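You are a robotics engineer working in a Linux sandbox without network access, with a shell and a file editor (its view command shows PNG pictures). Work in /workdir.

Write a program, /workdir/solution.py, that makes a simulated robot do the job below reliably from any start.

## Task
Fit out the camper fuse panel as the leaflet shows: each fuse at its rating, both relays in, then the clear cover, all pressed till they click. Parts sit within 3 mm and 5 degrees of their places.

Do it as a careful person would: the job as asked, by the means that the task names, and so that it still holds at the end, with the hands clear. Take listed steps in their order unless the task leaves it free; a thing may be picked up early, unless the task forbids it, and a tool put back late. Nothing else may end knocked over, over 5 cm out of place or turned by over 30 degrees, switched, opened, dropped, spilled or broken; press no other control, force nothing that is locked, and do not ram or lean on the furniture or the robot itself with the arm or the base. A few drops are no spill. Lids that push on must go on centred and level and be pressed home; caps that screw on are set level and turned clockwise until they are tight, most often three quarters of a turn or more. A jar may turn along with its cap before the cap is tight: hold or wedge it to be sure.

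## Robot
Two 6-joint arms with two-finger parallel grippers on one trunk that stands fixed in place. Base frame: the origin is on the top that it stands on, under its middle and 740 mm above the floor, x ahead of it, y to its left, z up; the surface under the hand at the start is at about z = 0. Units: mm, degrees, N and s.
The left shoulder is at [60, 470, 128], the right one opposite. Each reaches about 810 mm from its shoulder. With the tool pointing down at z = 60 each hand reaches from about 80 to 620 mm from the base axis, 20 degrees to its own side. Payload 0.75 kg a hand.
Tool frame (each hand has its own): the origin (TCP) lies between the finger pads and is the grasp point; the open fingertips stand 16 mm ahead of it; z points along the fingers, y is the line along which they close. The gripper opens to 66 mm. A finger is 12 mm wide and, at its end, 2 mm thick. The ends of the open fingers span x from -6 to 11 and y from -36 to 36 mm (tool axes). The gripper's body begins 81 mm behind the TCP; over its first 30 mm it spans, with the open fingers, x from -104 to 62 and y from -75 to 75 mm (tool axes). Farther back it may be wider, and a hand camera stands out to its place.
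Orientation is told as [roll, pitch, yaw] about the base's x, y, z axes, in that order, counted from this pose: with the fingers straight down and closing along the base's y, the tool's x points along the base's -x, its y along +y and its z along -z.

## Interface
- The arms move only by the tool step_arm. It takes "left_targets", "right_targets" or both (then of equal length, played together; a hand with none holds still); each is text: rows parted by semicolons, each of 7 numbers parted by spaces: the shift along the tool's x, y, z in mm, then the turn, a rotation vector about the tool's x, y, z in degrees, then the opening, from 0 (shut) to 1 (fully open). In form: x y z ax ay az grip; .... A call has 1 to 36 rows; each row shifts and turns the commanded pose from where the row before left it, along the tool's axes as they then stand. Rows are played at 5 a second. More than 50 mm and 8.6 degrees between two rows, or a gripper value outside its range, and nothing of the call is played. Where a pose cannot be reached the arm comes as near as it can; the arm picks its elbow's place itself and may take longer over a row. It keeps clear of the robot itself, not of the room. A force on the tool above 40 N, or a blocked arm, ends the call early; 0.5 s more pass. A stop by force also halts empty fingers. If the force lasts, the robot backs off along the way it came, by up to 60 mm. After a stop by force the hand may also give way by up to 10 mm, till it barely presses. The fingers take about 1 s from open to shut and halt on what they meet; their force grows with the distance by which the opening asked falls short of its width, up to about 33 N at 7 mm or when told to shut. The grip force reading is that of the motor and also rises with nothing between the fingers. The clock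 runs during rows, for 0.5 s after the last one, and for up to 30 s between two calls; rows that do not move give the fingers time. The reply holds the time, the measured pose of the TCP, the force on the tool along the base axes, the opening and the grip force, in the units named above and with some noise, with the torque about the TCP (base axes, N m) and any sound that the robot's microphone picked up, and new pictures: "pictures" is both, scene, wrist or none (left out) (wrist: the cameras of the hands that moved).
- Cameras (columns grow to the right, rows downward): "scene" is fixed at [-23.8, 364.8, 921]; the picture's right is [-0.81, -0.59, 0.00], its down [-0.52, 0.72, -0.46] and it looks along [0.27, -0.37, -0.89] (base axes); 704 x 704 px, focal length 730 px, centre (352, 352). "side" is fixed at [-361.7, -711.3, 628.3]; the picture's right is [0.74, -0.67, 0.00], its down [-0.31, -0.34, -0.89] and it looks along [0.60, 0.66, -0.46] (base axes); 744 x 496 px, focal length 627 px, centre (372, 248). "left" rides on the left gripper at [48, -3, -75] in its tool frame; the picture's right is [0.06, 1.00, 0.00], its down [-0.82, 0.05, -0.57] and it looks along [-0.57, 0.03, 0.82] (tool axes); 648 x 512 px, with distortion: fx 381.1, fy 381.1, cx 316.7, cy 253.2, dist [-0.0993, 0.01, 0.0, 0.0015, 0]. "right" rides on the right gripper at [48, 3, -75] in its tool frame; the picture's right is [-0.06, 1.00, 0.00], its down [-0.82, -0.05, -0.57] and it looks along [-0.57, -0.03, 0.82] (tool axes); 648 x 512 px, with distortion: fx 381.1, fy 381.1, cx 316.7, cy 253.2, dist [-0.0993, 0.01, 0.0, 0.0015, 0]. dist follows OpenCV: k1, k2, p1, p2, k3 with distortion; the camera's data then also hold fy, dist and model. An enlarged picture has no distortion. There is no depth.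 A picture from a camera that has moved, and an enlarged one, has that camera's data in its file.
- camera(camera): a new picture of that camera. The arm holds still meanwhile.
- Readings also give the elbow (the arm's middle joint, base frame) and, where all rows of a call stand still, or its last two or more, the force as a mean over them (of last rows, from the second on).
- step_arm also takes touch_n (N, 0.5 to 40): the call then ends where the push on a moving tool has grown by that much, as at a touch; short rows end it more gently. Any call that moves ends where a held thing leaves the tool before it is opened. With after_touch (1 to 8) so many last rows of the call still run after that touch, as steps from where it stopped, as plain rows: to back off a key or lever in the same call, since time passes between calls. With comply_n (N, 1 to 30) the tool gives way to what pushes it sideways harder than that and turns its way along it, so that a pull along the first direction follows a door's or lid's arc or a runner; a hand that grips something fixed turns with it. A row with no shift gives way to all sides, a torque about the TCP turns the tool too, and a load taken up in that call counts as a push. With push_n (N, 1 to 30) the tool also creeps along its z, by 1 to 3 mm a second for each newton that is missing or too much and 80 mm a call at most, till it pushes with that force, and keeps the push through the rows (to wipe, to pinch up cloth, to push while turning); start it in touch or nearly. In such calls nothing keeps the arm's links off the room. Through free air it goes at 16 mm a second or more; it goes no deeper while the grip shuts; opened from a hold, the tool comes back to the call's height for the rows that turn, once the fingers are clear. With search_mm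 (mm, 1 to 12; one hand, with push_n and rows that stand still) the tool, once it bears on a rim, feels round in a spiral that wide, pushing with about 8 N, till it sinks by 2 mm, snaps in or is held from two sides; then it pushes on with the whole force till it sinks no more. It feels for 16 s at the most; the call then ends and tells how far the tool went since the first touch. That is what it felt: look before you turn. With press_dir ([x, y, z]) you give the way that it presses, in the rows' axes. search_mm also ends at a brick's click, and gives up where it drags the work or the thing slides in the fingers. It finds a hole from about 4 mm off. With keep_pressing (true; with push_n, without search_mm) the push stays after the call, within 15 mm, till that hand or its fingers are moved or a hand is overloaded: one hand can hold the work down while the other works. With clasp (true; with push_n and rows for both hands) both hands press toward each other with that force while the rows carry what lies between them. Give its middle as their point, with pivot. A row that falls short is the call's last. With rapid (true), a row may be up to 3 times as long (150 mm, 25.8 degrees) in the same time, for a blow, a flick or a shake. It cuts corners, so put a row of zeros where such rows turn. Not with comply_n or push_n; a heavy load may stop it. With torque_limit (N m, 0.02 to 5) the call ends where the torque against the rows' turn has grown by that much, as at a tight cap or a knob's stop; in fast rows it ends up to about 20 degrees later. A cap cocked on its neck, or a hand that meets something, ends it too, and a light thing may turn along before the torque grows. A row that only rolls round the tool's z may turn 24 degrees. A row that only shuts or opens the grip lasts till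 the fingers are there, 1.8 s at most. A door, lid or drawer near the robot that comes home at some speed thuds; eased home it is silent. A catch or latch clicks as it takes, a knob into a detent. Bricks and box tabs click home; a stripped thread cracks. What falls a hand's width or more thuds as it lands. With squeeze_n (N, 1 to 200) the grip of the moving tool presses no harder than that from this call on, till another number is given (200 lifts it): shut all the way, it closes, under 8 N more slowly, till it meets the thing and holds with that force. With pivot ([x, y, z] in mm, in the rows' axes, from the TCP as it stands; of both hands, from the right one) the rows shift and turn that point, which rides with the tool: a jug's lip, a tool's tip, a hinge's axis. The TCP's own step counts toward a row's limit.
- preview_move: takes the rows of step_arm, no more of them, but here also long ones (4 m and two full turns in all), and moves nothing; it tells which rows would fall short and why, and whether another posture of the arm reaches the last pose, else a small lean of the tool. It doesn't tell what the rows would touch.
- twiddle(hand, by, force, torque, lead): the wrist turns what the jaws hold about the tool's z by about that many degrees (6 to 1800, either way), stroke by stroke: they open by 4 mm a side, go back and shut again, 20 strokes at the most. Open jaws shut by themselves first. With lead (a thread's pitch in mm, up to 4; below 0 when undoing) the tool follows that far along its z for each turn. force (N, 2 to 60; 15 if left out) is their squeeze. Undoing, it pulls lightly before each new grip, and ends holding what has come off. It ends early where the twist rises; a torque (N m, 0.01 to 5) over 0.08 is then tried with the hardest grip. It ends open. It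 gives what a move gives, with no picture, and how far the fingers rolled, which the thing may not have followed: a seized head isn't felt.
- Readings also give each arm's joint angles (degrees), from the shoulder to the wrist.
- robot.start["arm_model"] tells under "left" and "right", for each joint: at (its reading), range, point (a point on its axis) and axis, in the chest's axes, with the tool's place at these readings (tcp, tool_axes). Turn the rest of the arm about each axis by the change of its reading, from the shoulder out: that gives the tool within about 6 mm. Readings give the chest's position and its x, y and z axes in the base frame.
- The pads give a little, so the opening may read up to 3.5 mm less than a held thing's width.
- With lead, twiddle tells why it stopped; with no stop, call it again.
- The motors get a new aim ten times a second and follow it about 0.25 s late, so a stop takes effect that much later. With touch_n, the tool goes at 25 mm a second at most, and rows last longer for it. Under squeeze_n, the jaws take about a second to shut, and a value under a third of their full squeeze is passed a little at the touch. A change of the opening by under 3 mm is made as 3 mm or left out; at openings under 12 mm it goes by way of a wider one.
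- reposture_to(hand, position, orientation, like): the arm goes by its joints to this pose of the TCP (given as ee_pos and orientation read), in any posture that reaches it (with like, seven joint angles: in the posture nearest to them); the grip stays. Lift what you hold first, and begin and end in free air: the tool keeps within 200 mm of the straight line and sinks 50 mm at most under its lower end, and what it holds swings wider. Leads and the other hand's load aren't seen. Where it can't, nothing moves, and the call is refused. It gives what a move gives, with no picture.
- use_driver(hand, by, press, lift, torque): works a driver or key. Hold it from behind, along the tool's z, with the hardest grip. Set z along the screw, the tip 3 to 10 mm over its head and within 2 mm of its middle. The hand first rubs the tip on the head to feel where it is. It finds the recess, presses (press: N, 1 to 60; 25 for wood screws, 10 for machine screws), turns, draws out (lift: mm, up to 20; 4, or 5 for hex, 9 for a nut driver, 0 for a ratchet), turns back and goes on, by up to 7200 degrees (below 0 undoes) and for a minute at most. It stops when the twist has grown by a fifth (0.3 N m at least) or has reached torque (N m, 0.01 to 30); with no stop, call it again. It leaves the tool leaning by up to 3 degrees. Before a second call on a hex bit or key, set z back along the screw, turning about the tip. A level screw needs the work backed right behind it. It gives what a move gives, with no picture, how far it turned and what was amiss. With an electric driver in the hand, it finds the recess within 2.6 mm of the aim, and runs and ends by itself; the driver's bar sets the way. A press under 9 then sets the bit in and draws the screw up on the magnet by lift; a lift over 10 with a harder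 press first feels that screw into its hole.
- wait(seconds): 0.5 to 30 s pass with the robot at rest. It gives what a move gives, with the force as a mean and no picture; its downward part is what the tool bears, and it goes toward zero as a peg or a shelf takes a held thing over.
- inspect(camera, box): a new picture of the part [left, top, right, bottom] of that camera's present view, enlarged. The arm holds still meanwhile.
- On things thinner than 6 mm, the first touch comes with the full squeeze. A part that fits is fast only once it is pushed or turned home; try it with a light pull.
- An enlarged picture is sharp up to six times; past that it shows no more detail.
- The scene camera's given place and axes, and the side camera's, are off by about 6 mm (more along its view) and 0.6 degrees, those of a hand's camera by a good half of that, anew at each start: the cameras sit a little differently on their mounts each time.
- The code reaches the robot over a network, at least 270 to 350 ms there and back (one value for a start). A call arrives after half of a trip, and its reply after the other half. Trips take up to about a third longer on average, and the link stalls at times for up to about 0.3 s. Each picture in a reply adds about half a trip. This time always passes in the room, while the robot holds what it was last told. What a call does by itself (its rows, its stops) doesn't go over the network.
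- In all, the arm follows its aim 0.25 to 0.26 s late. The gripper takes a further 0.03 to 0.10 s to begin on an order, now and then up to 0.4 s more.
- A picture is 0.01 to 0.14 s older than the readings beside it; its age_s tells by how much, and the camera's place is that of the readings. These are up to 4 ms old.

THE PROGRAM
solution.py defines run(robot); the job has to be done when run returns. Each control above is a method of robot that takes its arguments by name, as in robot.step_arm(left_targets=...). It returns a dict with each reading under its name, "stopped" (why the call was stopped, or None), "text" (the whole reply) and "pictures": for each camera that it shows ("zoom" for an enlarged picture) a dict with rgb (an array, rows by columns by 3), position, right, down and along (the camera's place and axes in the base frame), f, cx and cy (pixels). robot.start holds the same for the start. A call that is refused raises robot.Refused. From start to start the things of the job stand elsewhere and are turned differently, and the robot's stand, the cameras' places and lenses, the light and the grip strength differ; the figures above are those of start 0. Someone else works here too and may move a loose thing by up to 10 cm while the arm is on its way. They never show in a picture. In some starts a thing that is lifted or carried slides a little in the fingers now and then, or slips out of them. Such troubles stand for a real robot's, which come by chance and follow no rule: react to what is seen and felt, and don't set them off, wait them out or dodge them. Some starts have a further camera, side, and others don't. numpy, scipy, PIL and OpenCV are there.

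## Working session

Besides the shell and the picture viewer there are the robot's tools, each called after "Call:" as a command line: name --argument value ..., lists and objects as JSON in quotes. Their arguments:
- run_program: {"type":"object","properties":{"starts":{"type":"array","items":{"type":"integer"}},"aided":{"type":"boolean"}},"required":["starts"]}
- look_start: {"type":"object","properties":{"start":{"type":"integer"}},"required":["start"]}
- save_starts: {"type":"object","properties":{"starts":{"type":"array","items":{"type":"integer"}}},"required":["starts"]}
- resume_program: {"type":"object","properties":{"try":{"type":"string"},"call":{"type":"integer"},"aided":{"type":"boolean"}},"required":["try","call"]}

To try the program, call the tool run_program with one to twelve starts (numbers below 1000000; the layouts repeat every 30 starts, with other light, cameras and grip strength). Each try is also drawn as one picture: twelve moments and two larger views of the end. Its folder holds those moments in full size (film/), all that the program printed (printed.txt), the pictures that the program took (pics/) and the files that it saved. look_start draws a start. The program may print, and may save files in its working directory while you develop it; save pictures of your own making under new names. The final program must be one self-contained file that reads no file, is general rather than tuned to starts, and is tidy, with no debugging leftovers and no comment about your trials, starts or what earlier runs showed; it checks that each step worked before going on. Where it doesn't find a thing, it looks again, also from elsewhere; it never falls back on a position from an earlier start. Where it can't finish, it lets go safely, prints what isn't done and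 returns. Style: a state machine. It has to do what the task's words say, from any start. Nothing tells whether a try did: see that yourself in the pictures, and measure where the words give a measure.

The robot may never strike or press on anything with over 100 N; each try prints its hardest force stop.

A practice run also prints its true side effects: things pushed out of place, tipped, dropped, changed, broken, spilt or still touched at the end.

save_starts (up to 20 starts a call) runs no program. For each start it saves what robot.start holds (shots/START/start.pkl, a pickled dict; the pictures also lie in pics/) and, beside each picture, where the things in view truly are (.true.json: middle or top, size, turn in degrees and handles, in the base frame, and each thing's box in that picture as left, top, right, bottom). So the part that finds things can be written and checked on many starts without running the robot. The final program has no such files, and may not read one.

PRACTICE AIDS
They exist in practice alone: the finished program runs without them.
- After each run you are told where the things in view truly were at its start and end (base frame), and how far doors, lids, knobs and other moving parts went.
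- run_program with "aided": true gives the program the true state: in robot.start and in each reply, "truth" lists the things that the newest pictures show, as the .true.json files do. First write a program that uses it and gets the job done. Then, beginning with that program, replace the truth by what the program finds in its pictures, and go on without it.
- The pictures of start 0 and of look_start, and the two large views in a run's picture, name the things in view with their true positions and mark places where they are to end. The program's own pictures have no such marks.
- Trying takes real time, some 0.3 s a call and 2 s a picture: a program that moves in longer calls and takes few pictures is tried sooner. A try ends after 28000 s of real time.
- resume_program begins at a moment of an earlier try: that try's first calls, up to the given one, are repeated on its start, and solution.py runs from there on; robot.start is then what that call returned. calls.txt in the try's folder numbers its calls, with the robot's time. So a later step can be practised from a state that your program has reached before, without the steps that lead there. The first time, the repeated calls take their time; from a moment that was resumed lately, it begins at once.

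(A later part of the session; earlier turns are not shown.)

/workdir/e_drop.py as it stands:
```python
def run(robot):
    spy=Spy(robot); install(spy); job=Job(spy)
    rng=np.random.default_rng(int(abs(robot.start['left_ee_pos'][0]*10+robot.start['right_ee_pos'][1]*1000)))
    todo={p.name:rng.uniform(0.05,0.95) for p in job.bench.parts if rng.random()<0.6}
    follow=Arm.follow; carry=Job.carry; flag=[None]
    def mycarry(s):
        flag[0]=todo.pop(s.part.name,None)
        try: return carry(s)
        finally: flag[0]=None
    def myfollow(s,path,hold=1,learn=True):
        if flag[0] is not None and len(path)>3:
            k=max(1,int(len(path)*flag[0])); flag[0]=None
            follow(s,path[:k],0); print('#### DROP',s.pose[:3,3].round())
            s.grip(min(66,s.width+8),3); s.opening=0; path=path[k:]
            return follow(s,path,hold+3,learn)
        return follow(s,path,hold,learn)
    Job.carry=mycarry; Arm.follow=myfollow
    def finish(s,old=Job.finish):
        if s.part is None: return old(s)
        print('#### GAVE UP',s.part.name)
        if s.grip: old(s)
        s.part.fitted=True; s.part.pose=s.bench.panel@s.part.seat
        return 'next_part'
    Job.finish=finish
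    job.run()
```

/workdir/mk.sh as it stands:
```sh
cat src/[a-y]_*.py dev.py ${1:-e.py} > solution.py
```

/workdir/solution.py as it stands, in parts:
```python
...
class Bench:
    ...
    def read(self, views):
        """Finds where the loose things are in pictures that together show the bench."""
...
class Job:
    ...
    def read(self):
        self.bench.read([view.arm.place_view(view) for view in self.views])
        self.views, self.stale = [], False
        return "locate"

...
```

Call:
run_program --starts '[28,27,23,26,60,61,63,64,66,67,69,72]' --aided true

```text
start 28: the program ran to its end; ended at 1028 s after 485 calls; force stops 0; side effects: none; picture: runs/050_start28/film.png
truly, at the start (base frame, mm): blue blade fuse middle [232.0, 151.0, 24.0], turned -104.0 degrees; yellow blade fuse middle [223.0, 112.0, 24.0], turned -104.0 degrees; orange blade fuse middle [203.0, 34.0, 24.0], turned -104.0 degrees; green blade fuse middle [194.0, -4.0, 24.0], turned -104.0 degrees; red blade fuse middle [184.0, -43.0, 24.0], turned -104.0 degrees; cube relay middle [319.0, -39.0, 14.0], turned 175.0 degrees; cube relay middle [189.0, -119.0, 14.0], turned -96.0 degrees; clear fuse cover middle [328.0, -338.0, 20.0], turned 9.0 degrees; relay holder middle [275.0, -175.0, 10.0], turned -90.0 degrees; purple blade fuse middle [213.0, 73.0, 24.0], turned -104.0 degrees; fuse holder middle [208.0, 54.0, 10.0], turned -104.0 degrees; leaflet middle [585.0, 14.0, 133.0], turned -99.0 degrees
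truly, at the end (base frame, mm): blue blade fuse middle [400.0, -90.0, 34.0], turned -90.0 degrees; yellow blade fuse middle [400.0, -59.0, 35.0], turned -90.0 degrees; orange blade fuse middle [400.0, -121.0, 34.0], turned -90.0 degrees; green blade fuse middle [400.0, 3.0, 34.0], turned -90.0 degrees; red blade fuse middle [400.0, -28.0, 34.0], turned 90.0 degrees; cube relay middle [400.0, -200.0, 38.0], turned -90.0 degrees; cube relay middle [400.0, -160.0, 37.0], turned -90.0 degrees; clear fuse cover middle [400.0, -100.0, 42.0], turned -90.0 degrees; relay holder middle [275.0, -175.0, 10.0], turned -90.0 degrees; safety goggles middle [670.0, -600.0, 37.0], turned -76.0 degrees

start 27: the program ran to its end; ended at 995 s after 472 calls; force stops 0; side effects: none; picture: runs/050_start27/film.png
truly, at the start (base frame, mm): blue blade fuse middle [149.0, 174.0, 24.0], turned -87.0 degrees; yellow blade fuse middle [151.0, 134.0, 24.0], turned -87.0 degrees; orange blade fuse middle [155.0, 54.0, 24.0], turned -87.0 degrees; green blade fuse middle [157.0, 14.0, 24.0], turned -87.0 degrees; red blade fuse middle [158.0, -26.0, 24.0], turned -87.0 degrees; cube relay middle [284.0, 53.0, 14.0], turned 78.0 degrees; cube relay middle [332.0, -128.0, 14.0], turned -121.0 degrees; clear fuse cover middle [408.0, -285.0, 20.0], turned 141.0 degrees; relay holder middle [275.0, -75.0, 10.0], turned -90.0 degrees; purple blade fuse middle [153.0, 94.0, 24.0], turned -87.0 degrees; fuse holder middle [154.0, 74.0, 10.0], turned -87.0 degrees; leaflet middle [618.0, 47.0, 133.0], turned -86.0 degrees
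truly, at the end (base frame, mm): blue blade fuse middle [400.0, 10.0, 34.0], turned -90.0 degrees; yellow blade fuse middle [400.0, 41.0, 34.0], turned -90.0 degrees; orange blade fuse middle [400.0, -21.0, 34.0], turned -90.0 degrees; green blade fuse middle [400.0, 103.0, 34.0], turned 90.0 degrees; red blade fuse middle [400.0, 72.0, 34.0], turned 90.0 degrees; cube relay middle [400.0, -100.0, 37.0], turned -90.0 degrees; cube relay middle [400.0, -60.0, 37.0], turned -90.0 degrees; clear fuse cover middle [400.0, 0.0, 42.0], turned -90.0 degrees; safety goggles middle [670.0, -500.0, 37.0], turned -76.0 degrees

start 23: the program ran to its end; ended at 934 s after 447 calls; force stops 0; side effects: none; picture: runs/050_start23/film.png
truly, at the start (base frame, mm): blue blade fuse middle [321.0, 139.0, 24.0], turned -118.0 degrees; yellow blade fuse middle [302.0, 104.0, 24.0], turned -118.0 degrees; orange blade fuse middle [264.0, 33.0, 24.0], turned -118.0 degrees; green blade fuse middle [246.0, -2.0, 24.0], turned -118.0 degrees; red blade fuse middle [227.0, -38.0, 24.0], turned -118.0 degrees; cube relay middle [242.0, -120.0, 14.0], turned -75.0 degrees; cube relay middle [134.0, -221.0, 14.0], turned 149.0 degrees; clear fuse cover middle [364.0, -367.0, 20.0], turned -176.0 degrees; purple blade fuse middle [283.0, 68.0, 24.0], turned -118.0 degrees; fuse holder middle [274.0, 51.0, 10.0], turned -118.0 degrees; relay holder middle [275.0, -225.0, 10.0], turned -90.0 degrees; leaflet middle [621.0, -233.0, 133.0], turned -90.0 degrees
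truly, at the end (base frame, mm): blue blade fuse middle [400.0, -140.0, 34.0], turned -90.0 degrees; yellow blade fuse middle [400.0, -109.0, 35.0], turned -90.0 degrees; orange blade fuse middle [400.0, -171.0, 34.0], turned -90.0 degrees; green blade fuse middle [400.0, -47.0, 35.0], turned -90.0 degrees; red blade fuse middle [400.0, -78.0, 34.0], turned -90.0 degrees; cube relay middle [400.0, -210.0, 37.0], turned -90.0 degrees; cube relay middle [400.0, -250.0, 37.0], turned -90.0 degrees; clear fuse cover middle [400.0, -150.0, 42.0], turned 90.0 degrees; relay holder middle [275.0, -225.0, 10.0], turned -90.0 degrees; leaflet middle [621.0, -233.0, 133.0], turned -90.0 degrees

start 26: the program ran to its end; ended at 1299 s after 592 calls; force stops 0; side effects: none; picture: runs/050_start26/film.png
truly, at the start (base frame, mm): blue blade fuse middle [137.0, 186.0, 24.0], turned -85.0 degrees; yellow blade fuse middle [141.0, 146.0, 24.0], turned -85.0 degrees; orange blade fuse middle [148.0, 66.0, 24.0], turned -85.0 degrees; green blade fuse middle [152.0, 26.0, 24.0], turned -85.0 degrees; red blade fuse middle [155.0, -13.0, 24.0], turned -85.0 degrees; cube relay middle [315.0, 42.0, 14.0], turned 173.0 degrees; cube relay middle [334.0, -126.0, 14.0], turned -151.0 degrees; clear fuse cover middle [319.0, -326.0, 20.0], turned -66.0 degrees; relay holder middle [275.0, -75.0, 10.0], turned -90.0 degrees; purple blade fuse middle [144.0, 106.0, 24.0], turned -85.0 degrees; fuse holder middle [146.0, 86.0, 10.0], turned -85.0 degrees; leaflet middle [635.0, 141.0, 133.0], turned -98.0 degrees
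truly, at the end (base frame, mm): blue blade fuse middle [400.0, 10.0, 35.0], turned -90.0 degrees; yellow blade fuse middle [400.0, 41.0, 34.0], turned 90.0 degrees; orange blade fuse middle [400.0, -21.0, 34.0], turned -90.0 degrees; green blade fuse middle [400.0, 103.0, 34.0], turned 90.0 degrees; red blade fuse middle [400.0, 72.0, 34.0], turned 90.0 degrees; cube relay middle [400.0, -100.0, 37.0], turned -90.0 degrees; cube relay middle [400.0, -60.0, 37.0], turned -90.0 degrees; clear fuse cover middle [400.0, 0.0, 42.0], turned 90.0 degrees; safety goggles middle [670.0, -500.0, 37.0], turned -76.0 degrees

start 60: the program ran to its end; ended at 1168 s after 527 calls; force stops 0; side effects: none; picture: runs/050_start60/film.png
truly, at the start (base frame, mm): blue blade fuse middle [124.0, 139.0, 24.0], turned -84.0 degrees; yellow blade fuse middle [128.0, 100.0, 24.0], turned -84.0 degrees; orange blade fuse middle [137.0, 20.0, 24.0], turned -84.0 degrees; green blade fuse middle [141.0, -20.0, 24.0], turned -84.0 degrees; red blade fuse middle [145.0, -59.0, 24.0], turned -84.0 degrees; cube relay middle [232.0, 21.0, 14.0], turned -109.0 degrees; cube relay middle [277.0, -153.0, 14.0], turned 125.0 degrees; clear fuse cover middle [339.0, -370.0, 20.0], turned -139.0 degrees; relay holder middle [225.0, -125.0, 10.0], turned -90.0 degrees; leaflet middle [569.0, 12.0, 133.0], turned -104.0 degrees; purple blade fuse middle [132.0, 60.0, 24.0], turned -84.0 degrees; fuse holder middle [134.0, 40.0, 10.0], turned -84.0 degrees; safety goggles middle [620.0, -550.0, 37.0], turned -76.0 degrees
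truly, at the end (base frame, mm): blue blade fuse middle [350.0, -40.0, 35.0], turned 90.0 degrees; yellow blade fuse middle [350.0, -9.0, 34.0], turned 90.0 degrees; orange blade fuse middle [350.0, -71.0, 35.0], turned 90.0 degrees; green blade fuse middle [350.0, 53.0, 34.0], turned 90.0 degrees; red blade fuse middle [350.0, 22.0, 34.0], turned 90.0 degrees; cube relay middle [350.0, -150.0, 37.0], turned -90.0 degrees; cube relay middle [350.0, -110.0, 37.0], turned -90.0 degrees; clear fuse cover middle [350.0, -50.0, 42.0], turned 90.0 degrees; safety goggles middle [620.0, -550.0, 37.0], turned -76.0 degrees; padlock middle [640.0, 470.0, 8.0], turned -50.0 degrees; relay holder middle [225.0, -125.0, 10.0], turned -90.0 degrees

start 61: the program ran to its end; ended at 862 s after 417 calls; force stops 0; side effects: none; picture: runs/050_start61/film.png
truly, at the start (base frame, mm): blue blade fuse middle [290.0, 159.0, 24.0], turned -97.0 degrees; yellow blade fuse middle [285.0, 119.0, 24.0], turned -97.0 degrees; orange blade fuse middle [275.0, 40.0, 24.0], turned -97.0 degrees; green blade fuse middle [269.0, 0.0, 24.0], turned -97.0 degrees; red blade fuse middle [264.0, -40.0, 24.0], turned -97.0 degrees; cube relay middle [158.0, -43.0, 14.0], turned -34.0 degrees; cube relay middle [168.0, -107.0, 14.0], turned 30.0 degrees; clear fuse cover middle [407.0, -389.0, 20.0], turned -126.0 degrees; purple blade fuse middle [280.0, 79.0, 24.0], turned -97.0 degrees; relay holder middle [275.0, -175.0, 10.0], turned -90.0 degrees; fuse holder middle [277.0, 60.0, 10.0], turned -97.0 degrees; leaflet middle [567.0, 83.0, 133.0], turned -87.0 degrees
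truly, at the end (base frame, mm): blue blade fuse middle [400.0, -90.0, 34.0], turned -90.0 degrees; yellow blade fuse middle [400.0, -59.0, 34.0], turned -90.0 degrees; orange blade fuse middle [400.0, -121.0, 34.0], turned -90.0 degrees; green blade fuse middle [400.0, 3.0, 35.0], turned -90.0 degrees; red blade fuse middle [400.0, -28.0, 35.0], turned -90.0 degrees; cube relay middle [400.0, -200.0, 37.0], turned -90.0 degrees; cube relay middle [400.0, -160.0, 37.0], turned -91.0 degrees; clear fuse cover middle [400.0, -100.0, 42.0], turned 90.0 degrees; relay holder middle [275.0, -175.0, 10.0], turned -90.0 degrees; safety goggles middle [670.0, -600.0, 37.0], turned -76.0 degrees

start 63: the program ran to its end; ended at 1017 s after 465 calls; force stops 0; side effects: none; picture: runs/050_start63/film.png
truly, at the start (base frame, mm): blue blade fuse middle [251.0, 219.0, 24.0], turned -93.0 degrees; yellow blade fuse middle [249.0, 179.0, 24.0], turned -93.0 degrees; orange blade fuse middle [245.0, 99.0, 24.0], turned -93.0 degrees; green blade fuse middle [243.0, 59.0, 24.0], turned -93.0 degrees; red blade fuse middle [241.0, 19.0, 24.0], turned -93.0 degrees; cube relay middle [170.0, -56.0, 14.0], turned -44.0 degrees; cube relay middle [284.0, -213.0, 14.0], turned 86.0 degrees; clear fuse cover middle [428.0, -399.0, 20.0], turned 5.0 degrees; purple blade fuse middle [247.0, 139.0, 24.0], turned -93.0 degrees; fuse holder middle [246.0, 119.0, 10.0], turned -93.0 degrees; relay holder middle [225.0, -175.0, 10.0], turned -90.0 degrees; leaflet middle [572.0, -43.0, 133.0], turned -77.0 degrees
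truly, at the end (base frame, mm): blue blade fuse middle [350.0, -90.0, 35.0], turned 90.0 degrees; yellow blade fuse middle [350.0, -59.0, 35.0], turned -90.0 degrees; orange blade fuse middle [350.0, -121.0, 34.0], turned -90.0 degrees; green blade fuse middle [350.0, 3.0, 34.0], turned -90.0 degrees; red blade fuse middle [350.0, -28.0, 34.0], turned 90.0 degrees; cube relay middle [350.0, -160.0, 37.0], turned -90.0 degrees; cube relay middle [350.0, -200.0, 37.0], turned -90.0 degrees; clear fuse cover middle [350.0, -100.0, 42.0], turned -90.0 degrees; safety goggles middle [620.0, -600.0, 37.0], turned -76.0 degrees; relay holder middle [225.0, -175.0, 10.0], turned -90.0 degrees; purple blade fuse middle [246.0, 140.0, 24.0], turned -93.0 degrees; padlock middle [640.0, 420.0, 8.0], turned -50.0 degrees; fuse holder middle [245.0, 120.0, 10.0], turned -93.0 degrees

start 64: the program ran to its end; ended at 1254 s after 560 calls; force stops 0; side effects: none; picture: runs/050_start64/film.png
truly, at the start (base frame, mm): blue blade fuse middle [263.0, 134.0, 24.0], turned -118.0 degrees; yellow blade fuse middle [245.0, 98.0, 24.0], turned -118.0 degrees; orange blade fuse middle [207.0, 28.0, 24.0], turned -118.0 degrees; green blade fuse middle [188.0, -7.0, 24.0], turned -118.0 degrees; red blade fuse middle [169.0, -43.0, 24.0], turned -118.0 degrees; cube relay middle [174.0, -163.0, 14.0], turned 50.0 degrees; cube relay middle [162.0, -281.0, 14.0], turned 99.0 degrees; clear fuse cover middle [358.0, -346.0, 20.0], turned 12.0 degrees; purple blade fuse middle [226.0, 63.0, 24.0], turned -118.0 degrees; leaflet middle [499.0, -60.0, 133.0], turned -92.0 degrees; fuse holder middle [216.0, 45.0, 10.0], turned -118.0 degrees; relay holder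 middle [225.0, -175.0, 10.0], turned -90.0 degrees
truly, at the end (base frame, mm): blue blade fuse middle [350.0, -90.0, 35.0], turned -90.0 degrees; yellow blade fuse middle [350.0, -59.0, 34.0], turned -90.0 degrees; orange blade fuse middle [350.0, -121.0, 35.0], turned -90.0 degrees; green blade fuse middle [350.0, 3.0, 34.0], turned -90.0 degrees; red blade fuse middle [350.0, -28.0, 34.0], turned -90.0 degrees; cube relay middle [349.0, -161.0, 38.0], turned -90.0 degrees; cube relay middle [350.0, -200.0, 37.0], turned -90.0 degrees; clear fuse cover middle [350.0, -100.0, 42.0], turned -90.0 degrees; safety goggles middle [620.0, -600.0, 37.0], turned -76.0 degrees; relay holder middle [226.0, -175.0, 10.0], turned -90.0 degrees; padlock middle [640.0, 420.0, 8.0], turned -50.0 degrees

start 66: the program ran to its end; ended at 941 s after 424 calls; force stops 0; side effects: none; picture: runs/050_start66/film.png
truly, at the start (base frame, mm): blue blade fuse middle [142.0, 141.0, 24.0], turned -74.0 degrees; yellow blade fuse middle [153.0, 103.0, 24.0], turned -74.0 degrees; orange blade fuse middle [175.0, 26.0, 24.0], turned -74.0 degrees; green blade fuse middle [185.0, -13.0, 24.0], turned -74.0 degrees; red blade fuse middle [196.0, -52.0, 24.0], turned -74.0 degrees; cube relay middle [139.0, -123.0, 14.0], turned -140.0 degrees; cube relay middle [210.0, -283.0, 14.0], turned -27.0 degrees; clear fuse cover middle [384.0, -402.0, 20.0], turned -142.0 degrees; purple blade fuse middle [164.0, 64.0, 24.0], turned -74.0 degrees; leaflet middle [589.0, -8.0, 133.0], turned -80.0 degrees; fuse holder middle [169.0, 45.0, 10.0], turned -74.0 degrees; relay holder middle [225.0, -175.0, 10.0], turned -90.0 degrees
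truly, at the end (base frame, mm): blue blade fuse middle [350.0, -90.0, 34.0], turned 90.0 degrees; yellow blade fuse middle [350.0, -59.0, 35.0], turned 90.0 degrees; orange blade fuse middle [350.0, -121.0, 35.0], turned 90.0 degrees; green blade fuse middle [350.0, 3.0, 34.0], turned 90.0 degrees; red blade fuse middle [350.0, -28.0, 34.0], turned -90.0 degrees; cube relay middle [350.0, -160.0, 37.0], turned -90.0 degrees; cube relay middle [350.0, -200.0, 37.0], turned -89.0 degrees; clear fuse cover middle [350.0, -100.0, 42.0], turned 90.0 degrees; relay holder middle [225.0, -175.0, 10.0], turned -90.0 degrees; safety goggles middle [620.0, -600.0, 37.0], turned -76.0 degrees

start 67: the program ran to its end; ended at 936 s after 466 calls; force stops 0; side effects: none; picture: runs/050_start67/film.png
truly, at the start (base frame, mm): blue blade fuse middle [320.0, 141.0, 24.0], turned -108.0 degrees; yellow blade fuse middle [307.0, 103.0, 24.0], turned -108.0 degrees; orange blade fuse middle [282.0, 27.0, 24.0], turned -108.0 degrees; green blade fuse middle [270.0, -11.0, 24.0], turned -108.0 degrees; red blade fuse middle [257.0, -49.0, 24.0], turned -108.0 degrees; cube relay middle [334.0, -153.0, 14.0], turned 42.0 degrees; cube relay middle [154.0, -93.0, 14.0], turned -171.0 degrees; clear fuse cover middle [389.0, -368.0, 20.0], turned 156.0 degrees; purple blade fuse middle [295.0, 65.0, 24.0], turned -108.0 degrees; fuse holder middle [288.0, 46.0, 10.0], turned -108.0 degrees; relay holder middle [275.0, -175.0, 10.0], turned -90.0 degrees; leaflet middle [583.0, -53.0, 133.0], turned -85.0 degrees
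truly, at the end (base frame, mm): blue blade fuse middle [400.0, -90.0, 35.0], turned -90.0 degrees; yellow blade fuse middle [400.0, -59.0, 35.0], turned -90.0 degrees; orange blade fuse middle [400.0, -121.0, 34.0], turned -90.0 degrees; green blade fuse middle [400.0, 3.0, 34.0], turned -90.0 degrees; red blade fuse middle [400.0, -28.0, 35.0], turned -90.0 degrees; cube relay middle [400.0, -160.0, 37.0], turned -90.0 degrees; cube relay middle [400.0, -200.0, 38.0], turned -90.0 degrees; clear fuse cover middle [400.0, -100.0, 42.0], turned 90.0 degrees; relay holder middle [275.0, -175.0, 10.0], turned -90.0 degrees; safety goggles middle [670.0, -600.0, 37.0], turned -76.0 degrees

start 69: the program ran to its end; ended at 925 s after 435 calls; force stops 0; side effects: none; picture: runs/050_start69/film.png
truly, at the start (base frame, mm): blue blade fuse middle [239.0, 134.0, 24.0], turned -101.0 degrees; yellow blade fuse middle [231.0, 95.0, 24.0], turned -101.0 degrees; orange blade fuse middle [217.0, 16.0, 24.0], turned -101.0 degrees; green blade fuse middle [209.0, -23.0, 24.0], turned -101.0 degrees; red blade fuse middle [202.0, -63.0, 24.0], turned -101.0 degrees; cube relay middle [305.0, -53.0, 14.0], turned 97.0 degrees; cube relay middle [335.0, -275.0, 14.0], turned 136.0 degrees; clear fuse cover middle [439.0, -407.0, 20.0], turned -89.0 degrees; purple blade fuse middle [224.0, 55.0, 24.0], turned -101.0 degrees; fuse holder middle [220.0, 36.0, 10.0], turned -101.0 degrees; relay holder middle [275.0, -175.0, 10.0], turned -90.0 degrees; leaflet middle [622.0, -70.0, 133.0], turned -82.0 degrees
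truly, at the end (base frame, mm): blue blade fuse middle [400.0, -90.0, 35.0], turned -90.0 degrees; yellow blade fuse middle [400.0, -59.0, 35.0], turned -90.0 degrees; orange blade fuse middle [400.0, -121.0, 34.0], turned -90.0 degrees; green blade fuse middle [400.0, 3.0, 34.0], turned -90.0 degrees; red blade fuse middle [400.0, -28.0, 34.0], turned -90.0 degrees; cube relay middle [400.0, -160.0, 37.0], turned -90.0 degrees; cube relay middle [400.0, -200.0, 37.0], turned -90.0 degrees; clear fuse cover middle [400.0, -100.0, 42.0], turned -90.0 degrees; relay holder middle [275.0, -175.0, 10.0], turned -90.0 degrees; safety goggles middle [670.0, -600.0, 37.0], turned -76.0 degrees

start 72: the program ran to its end; ended at 902 s after 436 calls; force stops 0; side effects: none; picture: runs/050_start72/film.png
truly, at the start (base frame, mm): blue blade fuse middle [326.0, 197.0, 24.0], turned -104.0 degrees; yellow blade fuse middle [317.0, 158.0, 24.0], turned -104.0 degrees; orange blade fuse middle [298.0, 81.0, 24.0], turned -104.0 degrees; green blade fuse middle [289.0, 42.0, 24.0], turned -104.0 degrees; red blade fuse middle [280.0, 3.0, 24.0], turned -104.0 degrees; cube relay middle [188.0, -185.0, 14.0], turned -134.0 degrees; cube relay middle [282.0, -279.0, 14.0], turned 66.0 degrees; clear fuse cover middle [478.0, -305.0, 20.0], turned -170.0 degrees; purple blade fuse middle [308.0, 119.0, 24.0], turned -104.0 degrees; fuse holder middle [303.0, 100.0, 10.0], turned -104.0 degrees; relay holder middle [275.0, -125.0, 10.0], turned -90.0 degrees; leaflet middle [626.0, 81.0, 133.0], turned -93.0 degrees
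truly, at the end (base frame, mm): blue blade fuse middle [400.0, -40.0, 34.0], turned -90.0 degrees; yellow blade fuse middle [400.0, -9.0, 35.0], turned -90.0 degrees; orange blade fuse middle [400.0, -71.0, 34.0], turned -90.0 degrees; green blade fuse middle [400.0, 53.0, 34.0], turned -90.0 degrees; red blade fuse middle [400.0, 22.0, 35.0], turned -90.0 degrees; cube relay middle [400.0, -110.0, 37.0], turned -90.0 degrees; cube relay middle [400.0, -150.0, 37.0], turned -90.0 degrees; clear fuse cover middle [400.0, -50.0, 42.0], turned 90.0 degrees; safety goggles middle [670.0, -550.0, 37.0], turned -76.0 degrees; purple blade fuse middle [307.0, 119.0, 24.0], turned -104.0 degrees; relay holder middle [275.0, -125.0, 10.0], turned -90.0 degrees
```

```bash
cd /workdir; python sm.py 050 | grep -E '^==|SUR|PUT|REC|DRA|!|POP|THUD|STOP|BLOCK|LOST|<<|LOC.*LOC.*LOC.*LOC|seek.*seek|PRE.*PRE' | cut -c1-420
```

```text
== 050_start23
30 A fuse t=0: STA0 SUR3 CAL22 LOC37 q.86 r0>0/0.4 PIC39 INS53 seek(-0.1,0.3,z7.2) PRE64 snap h-0.2/F25
== 050_start26
30 A fuse t=0: STA0 SUR3 CAL22 LOC39 q.65 l0>0/0.0 PIC41 INS55 t/o seek(0.4,0.4,z4.6) PRE69 snap h-0.3/F26
60 A fuse t=395: LOC179 q.81 l10>10/0.1 PIC181 INS194 t/o seek(0.1,1.0,z10.6) short t/o seek(-0.6,0.3,z4.3) short PRE227 snap h-0.5/F27
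first relay t=628: LOC290 q.79 r0>0/6.1S PIC292 SET307 LOC317 q.71 r45>-45/2.5 PIC319 short INS332 seek(-1.5,0.1,z8.8) t/o seek(-1.5,-0.0,z5.4) PRE362 snap h-0.0/F25
second relay t=806: LOC377 q.00 LOC379 q.00 SUR381 LOC400 q.77 l0>0/4.4S PIC402 SET417 LOC428 q.87 r45>-45/2.9 PIC430 short INS443 seek(-1.0,0.5,z6.0) PRE457 snap h-0.2/F27
cover t=1020: LOC477 q.87 r-10>-10/0.1 PIC479 q.91 slip(0d,5mm) INS495 t/o seek(-0.5,1.5,z-0.5) short t/o seek(-0.3,2.1,z-1.0) short slip(5d,2mm) t/o seek(-0.3,3.6,z-1.2) short PUT537 slip(0d,3mm) SET541 LOC553 q.87 r10>10/0.3 PIC555 q.92 INS567 snap seek(0.7,1.9,z-2.1) short PRE578 short h-0.8/F22
== 050_start27
30 A fuse t=0: STA0 SUR3 CAL22 LOC39 q.75 l0>0/0.0 PIC41 INS53 seek(0.8,0.8,z6.2) PRE67 snap h-0.0/F26
second relay t=667: LOC316 q.92 r0>0/4.6S PIC318 SET332 LOC344 q.76 r-35>55/2.7 PIC346 INS358 t/o seek(0.8,2.3,z8.2) seek(1.2,2.5,z8.2) t/o seek(0.5,1.9,z6.8) PRE398 short snap h0.7/F26
== 050_start28
30 A fuse t=0: STA0 SUR3 CAL22 LOC39 q.54 LOC41 q.65 l-10>-10/0.1 PIC43 short INS57 seek(1.9,-1.2,z4.9) PRE69 snap h0.2/F26
== 050_start60
30 A fuse t=0: STA0 SUR3 CAL22 LOC39 q.77 l9>0/0.0 PIC41 slip(7d,2mm) slip(2d,3mm) INS55 seek(-0.5,-1.3,z4.8) PRE67 snap h-0.3/F26
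second relay t=697: LOC326 q.82 l0>0/4.2S PIC328 short SET344 LOC356 q.87 r55>-35/3.1 PIC358 short slip(3d,8mm) INS376 t/o seek(1.2,0.7,z14.1) short t/o seek(-1.9,0.0,z12.3) t/o slip(21d,8mm) seek(-4.5,-9.9,z13.4) PUT418 SET421 LOC434 q.82 r-35>55/2.7 PIC436 slip(4d,3mm) INS451 t/o seek(-0.8,0.2,z6.5) PRE467 snap h-0.9/F27
== 050_start61
30 A fuse t=0: STA0 SUR3 CAL22 LOC37 q.85 l-10>-10/0.1 PIC39 short INS54 seek(0.1,-0.3,z3.2) PRE65 snap h0.1/F25
== 050_start63
30 A fuse t=0: STA0 SUR3 CAL22 LOC39 q.76 l0>0/0.0 PIC41 INS55 seek(-0.3,-1.0,z6.1) PRE67 snap h0.4/F26
== 050_start64
30 A fuse t=0: STA0 SUR3 CAL22 LOC38 q.00 LOC40 q.41 SUR42 LOC61 q.85 r0>0/0.0 PIC63 short INS81 slip(7d,1mm) seek(-1.3,-0.9,z7.0) PRE92 snap h0.2/F27
40 A fuse t=533: LOC235 q.00 LOC237 q.23 SUR239 LOC258 q.74 r0>0/0.4 PIC260 short INS278 seek(-1.2,-0.7,z3.8) PRE291 snap h0.6/F27
== 050_start66
30 A fuse t=0: STA0 SUR3 CAL22 LOC39 q.79 l0>0/0.0 PIC41 INS55 seek(1.2,-0.8,z3.6) PRE67 snap h0.3/F26
== 050_start67
30 A fuse t=0: STA0 SUR3 CAL22 LOC39 q.51 LOC41 q.67 l-10>-10/0.1 PIC43 INS56 t/o seek(-0.0,-0.9,z4.4) PRE70 snap h-0.1/F25
40 A fuse t=451: LOC219 q.90 r0>0/0.0 PIC221 short slip(1d,3mm) INS235 t/o slip(6d,4mm) seek(1.8,1.1,z14.0) seek(0.2,-1.5,z8.2) PRE256 snap h-0.3/F25
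== 050_start69
30 A fuse t=0: STA0 SUR3 CAL22 LOC39 q.86 l-10>-10/0.1 PIC41 INS52 seek(-1.2,-0.5,z4.4) PRE64 snap h0.0/F23
first relay t=509: LOC245 q.81 r45>-45/4.1S PIC247 PUT258 SET260 LOC273 q.83 r-35>55/2.7 PIC275 INS290 t/o seek(-0.7,-1.4,z5.3) short PRE308 snap h0.0/F25
second relay t=685: LOC324 q.77 r0>0/4.2S PIC326 !again LOC328 q.00 LOC330 q.00 SUR332 LOC351 q.77 r55>-35/2.7 PIC354 slip(9d,3mm) slip(5d,2mm) slip(5d,3mm) INS370 seek(0.7,-0.2,z5.7) PRE382 snap h0.5/F26
== 050_start72
30 A fuse t=0: STA0 SUR3 CAL22 LOC39 q.89 l0>0/0.0 PIC41 INS54 seek(-1.0,0.9,z7.4) PRE68 snap h0.1/F25
cover t=810: LOC394 q.84 r0>0/0.0 PIC396 q.14 !again LOC398 q.85 r0>0/0.0 PIC400 q.92 INS411 snap seek(-0.8,0.3,z-1.4) PRE422 short h0.0/F22
```

```bash
cd /workdir && sed -n '/^\[477\].*locate/,/^\[553\]/p' runs/050_start26/log.txt | cut -c1-190; grep -n "travel" src/[a-g]_*.py
```

```text
[477] t=1020 locate cover right
     fit_cover v479 q=0.87 [   0.      0.     24.29  316.59 -327.09    0.  ] moved [ 0.   -0.    0.29 -4.22  5.07  0.  ]
[479] t=1024 plan cover right
     plan right -10 > -10 open 60 cost 0.1 final cpu 0.1
[479] t=1024 pick cover right
     fit_cover v482 q=0.91 [   0.      0.     24.15  318.01 -331.09    0.  ] moved [ 0.   -0.   -0.15 -0.35 -4.24  0.  ]
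     find_again v482 q=0.88 fill=0.29 [ 0.   -0.   -0.15 -0.34  0.    0.  ]
     settle [0.15 0.62 0.98] [-1.   -0.09 -0.76] F [-0.1 -1.7  3.1]
     grip 46.5 25.5
     find_held v489 q=0.84 w=46.5 [-0.11 -0.01 -0.15  0.42 -0.05 -1.64]
[490] t=1051 carry cover right
     find_held v491 q=0.83 w=46.5 [ 0.33  0.    0.08  0.01  0.16 -0.19]
     find_held v495 q=0.89 w=46.5 [-0.2  -0.01 -0.09 -0.09 -0.12 -5.07]
[495] t=1069 insert cover right
     panel here v496 None
     touch 7 [-0.02 -0.49  1.49] F [11.2 11.8  0.3] rot [-0.04 -0.07 -0.27]
   !! 504 step ['the right tool went : [-0.6, -0.9, -1.6]']
   !! 505 step ['stopped in row 2 (right hand): the force on the tool changed by as much as was asked; the commanded ']
     SEEK [-3.17  1.63 -0.05  0.49 -1.49 -0.52] tip [-0.49  1.49 -0.52]
     SHORT [ -0.62  -2.47 -12.33] [-1.92 -0.39 -8.9 ] F [-1.8 -3.9 -5.6]
     find_held v509 q=0.88 w=46.5 [ 2.91 -0.01  0.18 -0.08  1.64  0.94]
     touch 8 [0.18 0.42 1.44] F [11.2 13.1 -0.4] rot [ 0.55 -0.47 -0.29]
   !! 518 step ['the right tool went : [-0.5, -0.7, -1.9]']
   !! 519 step ['stopped in row 5 (right hand): the force on the tool changed by as much as was asked; the commanded ']
     SEEK [-4.27  1.66  1.89  0.35 -2.12 -0.96] tip [-0.35  2.12 -0.96]
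     SHORT [  0.19  -2.11 -11.94] [-0.66 -0.02  0.76] F [ 1.8  1.4 -5.4]
     find_held v523 q=0.78 w=46.9 [ 4.55 -0.01 -2.03 -0.01  2.45  1.27]
     touch 8 [-0.96  0.93  1.38] F [ 8.6 11.5 -1.9] rot [ 0.71 -0.57  0.11]
   !! 532 step ['the right tool went : [-0.7, -0.5, -2.1]']
   !! 533 step ['stopped in row 1 (right hand): the force on the tool changed by as much as was asked; the commanded ']
     SEEK [-5.7   1.56 -1.03  0.3  -3.58 -1.18] tip [-0.3   3.58 -1.18]
     SHORT [ -0.02  -2.83 -12.08] [ 0.98 -1.22 -1.99] F [ 8.   8.4 -2.9]
     find_held v537 q=0.77 w=46.5 [ 3.86  0.01  1.49 -0.04  1.97  1.88]
[537] t=1175 put_aside cover right
     find_held v541 q=0.78 w=46.5 [ 0.14  0.04  0.31  0.22  0.08 -2.72]
[541] t=1198 set_down cover right
     touch 8 [ 0.68 -0.07 -0.02] F [1.  2.1 2.2] rot [ 0.83 -0.35  0.4 ]
       f7 [-0.57 -1.15 -1.88] [4.4 4.  7.1] lead [-0.14  0.11  0.2   0.68  0.43 -0.54] rot [ 0.55 -0.35  0.29]
       f2 [-1.02 -1.79 -1.87] [-3.3 -1.9  3.6] lead [-0.13 -0.19 -0.15  0.11 -0.07  0.08] rot [ 0.37 -0.24  0.32]
[553] t=1216 locate cover right
src/d_shape.py:58:        self.travel = self.pin_length or DECK_Z - LABEL_Z
```

```bash
cd /workdir && sh mk.sh e_drop.py && python -c "import ast;ast.parse(open('solution.py').read())"
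```

```text
(no output)
```

Call:
run_program --starts '[31,32,34,36,38,40,41,44]' --aided true

```text
start 31: the program ran to its end; ended at 2487 s after 1116 calls; force stops 8, the hardest at 51 N; side effects: none; picture: runs/051_start31/film.png
truly, at the start (base frame, mm): blue blade fuse middle [290.0, 159.0, 24.0], turned -97.0 degrees; yellow blade fuse middle [285.0, 119.0, 24.0], turned -97.0 degrees; orange blade fuse middle [275.0, 40.0, 24.0], turned -97.0 degrees; green blade fuse middle [269.0, 0.0, 24.0], turned -97.0 degrees; red blade fuse middle [264.0, -40.0, 24.0], turned -97.0 degrees; cube relay middle [158.0, -43.0, 14.0], turned -34.0 degrees; cube relay middle [168.0, -107.0, 14.0], turned 30.0 degrees; clear fuse cover middle [407.0, -389.0, 20.0], turned -126.0 degrees; purple blade fuse middle [280.0, 79.0, 24.0], turned -97.0 degrees; fuse holder middle [277.0, 60.0, 10.0], turned -97.0 degrees; relay holder middle [275.0, -175.0, 10.0], turned -90.0 degrees; leaflet middle [567.0, 83.0, 133.0], turned -87.0 degrees
truly, at the end (base frame, mm): blue blade fuse middle [400.0, -90.0, 34.0], turned 90.0 degrees; yellow blade fuse middle [400.0, -59.0, 34.0], turned -90.0 degrees; orange blade fuse middle [400.0, -121.0, 34.0], turned -90.0 degrees; green blade fuse middle [400.0, 3.0, 35.0], turned 90.0 degrees; red blade fuse middle [400.0, -28.0, 34.0], turned -90.0 degrees; cube relay middle [372.0, -343.0, 14.0], turned 142.0 degrees; cube relay middle [400.0, -160.0, 37.0], turned -91.0 degrees; clear fuse cover middle [400.0, -100.0, 42.0], turned 90.0 degrees; relay holder middle [304.0, -178.0, 10.0], turned -108.0 degrees; safety goggles middle [670.0, -600.0, 37.0], turned -76.0 degrees

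start 32: the program ran to its end; ended at 2933 s after 934 calls; force stops 0; side effects: none; picture: runs/051_start32/film.png
truly, at the start (base frame, mm): blue blade fuse middle [242.0, 257.0, 24.0], turned -109.0 degrees; yellow blade fuse middle [229.0, 219.0, 24.0], turned -109.0 degrees; orange blade fuse middle [203.0, 143.0, 24.0], turned -109.0 degrees; green blade fuse middle [189.0, 106.0, 24.0], turned -109.0 degrees; red blade fuse middle [176.0, 68.0, 24.0], turned -109.0 degrees; cube relay middle [98.0, -79.0, 14.0], turned 173.0 degrees; cube relay middle [178.0, -279.0, 14.0], turned 57.0 degrees; clear fuse cover middle [364.0, -304.0, 20.0], turned 11.0 degrees; relay holder middle [225.0, -125.0, 10.0], turned -90.0 degrees; purple blade fuse middle [216.0, 181.0, 24.0], turned -109.0 degrees; fuse holder middle [209.0, 162.0, 10.0], turned -109.0 degrees; leaflet middle [589.0, -21.0, 133.0], turned -87.0 degrees
truly, at the end (base frame, mm): blue blade fuse middle [350.0, -40.0, 34.0], turned -90.0 degrees; yellow blade fuse middle [350.0, -9.0, 35.0], turned 90.0 degrees; orange blade fuse middle [350.0, -71.0, 35.0], turned -90.0 degrees; green blade fuse middle [350.0, 53.0, 34.0], turned 90.0 degrees; red blade fuse middle [350.0, 22.0, 34.0], turned -90.0 degrees; cube relay middle [360.0, -485.0, 14.0], turned 172.0 degrees; cube relay middle [178.0, -279.0, 14.0], turned 57.0 degrees; clear fuse cover middle [364.0, -304.0, 20.0], turned 11.0 degrees; relay holder middle [225.0, -125.0, 10.0], turned -90.0 degrees; purple blade fuse middle [216.0, 183.0, 24.0], turned -108.0 degrees; fuse holder middle [209.0, 163.0, 10.0], turned -110.0 degrees; padlock middle [640.0, 470.0, 8.0], turned -50.0 degrees

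start 34: the program ran to its end; ended at 2344 s after 979 calls; force stops 1, the hardest at 40 N; side effects: none; picture: runs/051_start34/film.png
truly, at the start (base frame, mm): blue blade fuse middle [263.0, 134.0, 24.0], turned -118.0 degrees; yellow blade fuse middle [245.0, 98.0, 24.0], turned -118.0 degrees; orange blade fuse middle [207.0, 28.0, 24.0], turned -118.0 degrees; green blade fuse middle [188.0, -7.0, 24.0], turned -118.0 degrees; red blade fuse middle [169.0, -43.0, 24.0], turned -118.0 degrees; cube relay middle [174.0, -163.0, 14.0], turned 50.0 degrees; cube relay middle [162.0, -281.0, 14.0], turned 99.0 degrees; clear fuse cover middle [358.0, -346.0, 20.0], turned 12.0 degrees; purple blade fuse middle [226.0, 63.0, 24.0], turned -118.0 degrees; leaflet middle [499.0, -60.0, 133.0], turned -92.0 degrees; fuse holder middle [216.0, 45.0, 10.0], turned -118.0 degrees; relay holder middle [225.0, -175.0, 10.0], turned -90.0 degrees
truly, at the end (base frame, mm): blue blade fuse middle [350.0, -90.0, 35.0], turned -90.0 degrees; yellow blade fuse middle [350.0, -59.0, 35.0], turned 90.0 degrees; orange blade fuse middle [350.0, -121.0, 34.0], turned -90.0 degrees; green blade fuse middle [350.0, 3.0, 34.0], turned 90.0 degrees; red blade fuse middle [350.0, -28.0, 35.0], turned -90.0 degrees; cube relay middle [350.0, -160.0, 37.0], turned -90.0 degrees; cube relay middle [350.0, -200.0, 38.0], turned -91.0 degrees; clear fuse cover middle [350.0, -100.0, 42.0], turned -90.0 degrees; safety goggles middle [620.0, -600.0, 37.0], turned -76.0 degrees; relay holder middle [228.0, -175.0, 10.0], turned -91.0 degrees; padlock middle [640.0, 420.0, 8.0], turned -50.0 degrees

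start 36: the program ran to its end; ended at 2254 s after 1001 calls; force stops 2, the hardest at 41 N; side effects: none; picture: runs/051_start36/film.png
truly, at the start (base frame, mm): blue blade fuse middle [142.0, 141.0, 24.0], turned -74.0 degrees; yellow blade fuse middle [153.0, 103.0, 24.0], turned -74.0 degrees; orange blade fuse middle [175.0, 26.0, 24.0], turned -74.0 degrees; green blade fuse middle [185.0, -13.0, 24.0], turned -74.0 degrees; red blade fuse middle [196.0, -52.0, 24.0], turned -74.0 degrees; cube relay middle [139.0, -123.0, 14.0], turned -140.0 degrees; cube relay middle [210.0, -283.0, 14.0], turned -27.0 degrees; clear fuse cover middle [384.0, -402.0, 20.0], turned -142.0 degrees; relay holder middle [225.0, -175.0, 10.0], turned -90.0 degrees; purple blade fuse middle [164.0, 64.0, 24.0], turned -74.0 degrees; fuse holder middle [169.0, 45.0, 10.0], turned -74.0 degrees; leaflet middle [589.0, -8.0, 133.0], turned -80.0 degrees
truly, at the end (base frame, mm): blue blade fuse middle [350.0, -90.0, 35.0], turned -90.0 degrees; yellow blade fuse middle [350.0, -59.0, 35.0], turned 90.0 degrees; orange blade fuse middle [350.0, -121.0, 35.0], turned 90.0 degrees; green blade fuse middle [350.0, 3.0, 35.0], turned -90.0 degrees; red blade fuse middle [350.0, -28.0, 35.0], turned 90.0 degrees; cube relay middle [350.0, -200.0, 37.0], turned -90.0 degrees; cube relay middle [350.0, -160.0, 37.0], turned -90.0 degrees; clear fuse cover middle [350.0, -100.0, 42.0], turned 90.0 degrees; relay holder middle [225.0, -175.0, 10.0], turned -90.0 degrees; safety goggles middle [620.0, -600.0, 37.0], turned -76.0 degrees; padlock middle [640.0, 420.0, 8.0], turned -50.0 degrees

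start 38: the program ran to its end; ended at 2749 s after 1201 calls; force stops 1, the hardest at 40 N; side effects: none; picture: runs/051_start38/film.png
truly, at the start (base frame, mm): blue blade fuse middle [250.0, 119.0, 24.0], turned -92.0 degrees; yellow blade fuse middle [249.0, 79.0, 24.0], turned -92.0 degrees; orange blade fuse middle [247.0, -1.0, 24.0], turned -92.0 degrees; green blade fuse middle [246.0, -41.0, 24.0], turned -92.0 degrees; red blade fuse middle [245.0, -81.0, 24.0], turned -92.0 degrees; cube relay middle [167.0, -129.0, 14.0], turned -156.0 degrees; cube relay middle [208.0, -188.0, 14.0], turned -106.0 degrees; clear fuse cover middle [366.0, -480.0, 20.0], turned 59.0 degrees; purple blade fuse middle [248.0, 39.0, 24.0], turned -92.0 degrees; fuse holder middle [248.0, 19.0, 10.0], turned -92.0 degrees; relay holder middle [275.0, -225.0, 10.0], turned -90.0 degrees; leaflet middle [584.0, 13.0, 133.0], turned -81.0 degrees
truly, at the end (base frame, mm): blue blade fuse middle [400.0, -140.0, 34.0], turned -90.0 degrees; yellow blade fuse middle [400.0, -109.0, 34.0], turned -90.0 degrees; orange blade fuse middle [400.0, -171.0, 34.0], turned 90.0 degrees; green blade fuse middle [400.0, -47.0, 35.0], turned 90.0 degrees; red blade fuse middle [400.0, -78.0, 35.0], turned 90.0 degrees; cube relay middle [400.0, -250.0, 37.0], turned -90.0 degrees; cube relay middle [400.0, -210.0, 37.0], turned -91.0 degrees; clear fuse cover middle [386.0, -355.0, 20.0], turned 0.0 degrees; relay holder middle [277.0, -226.0, 10.0], turned -89.0 degrees

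start 40: the program ran to its end; ended at 1954 s after 888 calls; force stops 0; side effects: none; picture: runs/051_start40/film.png
truly, at the start (base frame, mm): blue blade fuse middle [275.0, 264.0, 24.0], turned -104.0 degrees; yellow blade fuse middle [265.0, 225.0, 24.0], turned -104.0 degrees; orange blade fuse middle [246.0, 148.0, 24.0], turned -104.0 degrees; green blade fuse middle [236.0, 109.0, 24.0], turned -104.0 degrees; red blade fuse middle [226.0, 70.0, 24.0], turned -104.0 degrees; cube relay middle [149.0, -54.0, 14.0], turned -39.0 degrees; cube relay middle [245.0, -200.0, 14.0], turned 53.0 degrees; clear fuse cover middle [306.0, -320.0, 20.0], turned 0.0 degrees; relay holder middle [225.0, -75.0, 10.0], turned -90.0 degrees; purple blade fuse middle [256.0, 187.0, 24.0], turned -104.0 degrees; fuse holder middle [251.0, 167.0, 10.0], turned -104.0 degrees; leaflet middle [614.0, 108.0, 133.0], turned -88.0 degrees
truly, at the end (base frame, mm): blue blade fuse middle [350.0, 10.0, 34.0], turned 90.0 degrees; yellow blade fuse middle [350.0, 41.0, 35.0], turned 90.0 degrees; orange blade fuse middle [350.0, -21.0, 34.0], turned 90.0 degrees; green blade fuse middle [350.0, 103.0, 35.0], turned -90.0 degrees; red blade fuse middle [350.0, 72.0, 34.0], turned -90.0 degrees; cube relay middle [350.0, -60.0, 37.0], turned -90.0 degrees; cube relay middle [350.0, -100.0, 37.0], turned -90.0 degrees; clear fuse cover middle [350.0, 0.0, 42.0], turned -90.0 degrees; purple blade fuse middle [255.0, 187.0, 24.0], turned -104.0 degrees; safety goggles middle [620.0, -500.0, 37.0], turned -76.0 degrees; fuse holder middle [250.0, 168.0, 10.0], turned -104.0 degrees; padlock middle [640.0, 520.0, 8.0], turned -50.0 degrees

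start 41: the program ran to its end; ended at 3262 s after 1400 calls; force stops 3, the hardest at 40 N; side effects: none; picture: runs/051_start41/film.png
truly, at the start (base frame, mm): blue blade fuse middle [174.0, 143.0, 24.0], turned -101.0 degrees; yellow blade fuse middle [166.0, 103.0, 24.0], turned -101.0 degrees; orange blade fuse middle [151.0, 25.0, 24.0], turned -101.0 degrees; green blade fuse middle [144.0, -15.0, 24.0], turned -101.0 degrees; red blade fuse middle [137.0, -54.0, 24.0], turned -101.0 degrees; cube relay middle [283.0, 8.0, 14.0], turned -38.0 degrees; cube relay middle [361.0, -222.0, 14.0], turned -22.0 degrees; clear fuse cover middle [372.0, -347.0, 20.0], turned 150.0 degrees; relay holder middle [275.0, -125.0, 10.0], turned -90.0 degrees; leaflet middle [572.0, 117.0, 133.0], turned -88.0 degrees; purple blade fuse middle [159.0, 64.0, 24.0], turned -101.0 degrees; fuse holder middle [155.0, 44.0, 10.0], turned -101.0 degrees
truly, at the end (base frame, mm):

start 44: the program ran to its end; ended at 2316 s after 1014 calls; force stops 0; side effects: none; picture: runs/051_start44/film.png
truly, at the start (base frame, mm): blue blade fuse middle [192.0, 209.0, 24.0], turned -82.0 degrees; yellow blade fuse middle [197.0, 169.0, 24.0], turned -82.0 degrees; orange blade fuse middle [208.0, 90.0, 24.0], turned -82.0 degrees; green blade fuse middle [213.0, 51.0, 24.0], turned -82.0 degrees; red blade fuse middle [219.0, 11.0, 24.0], turned -82.0 degrees; cube relay middle [325.0, -35.0, 14.0], turned 28.0 degrees; cube relay middle [356.0, -230.0, 14.0], turned -153.0 degrees; clear fuse cover middle [365.0, -294.0, 20.0], turned 1.0 degrees; relay holder middle [275.0, -125.0, 10.0], turned -90.0 degrees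; purple blade fuse middle [203.0, 130.0, 24.0], turned -82.0 degrees; fuse holder middle [205.0, 110.0, 10.0], turned -82.0 degrees; leaflet middle [610.0, 16.0, 133.0], turned -97.0 degrees
truly, at the end (base frame, mm): blue blade fuse middle [400.0, -40.0, 35.0], turned 90.0 degrees; yellow blade fuse middle [400.0, -9.0, 35.0], turned 90.0 degrees; orange blade fuse middle [400.0, -71.0, 34.0], turned -90.0 degrees; green blade fuse middle [400.0, 53.0, 34.0], turned -90.0 degrees; red blade fuse middle [400.0, 22.0, 35.0], turned 90.0 degrees; cube relay middle [400.0, -110.0, 37.0], turned -90.0 degrees; cube relay middle [400.0, -150.0, 37.0], turned -91.0 degrees; clear fuse cover middle [400.0, -50.0, 42.0], turned -90.0 degrees; safety goggles middle [670.0, -550.0, 37.0], turned -76.0 degrees; purple blade fuse middle [204.0, 128.0, 24.0], turned -82.0 degrees; relay holder middle [275.0, -125.0, 10.0], turned -90.0 degrees
```

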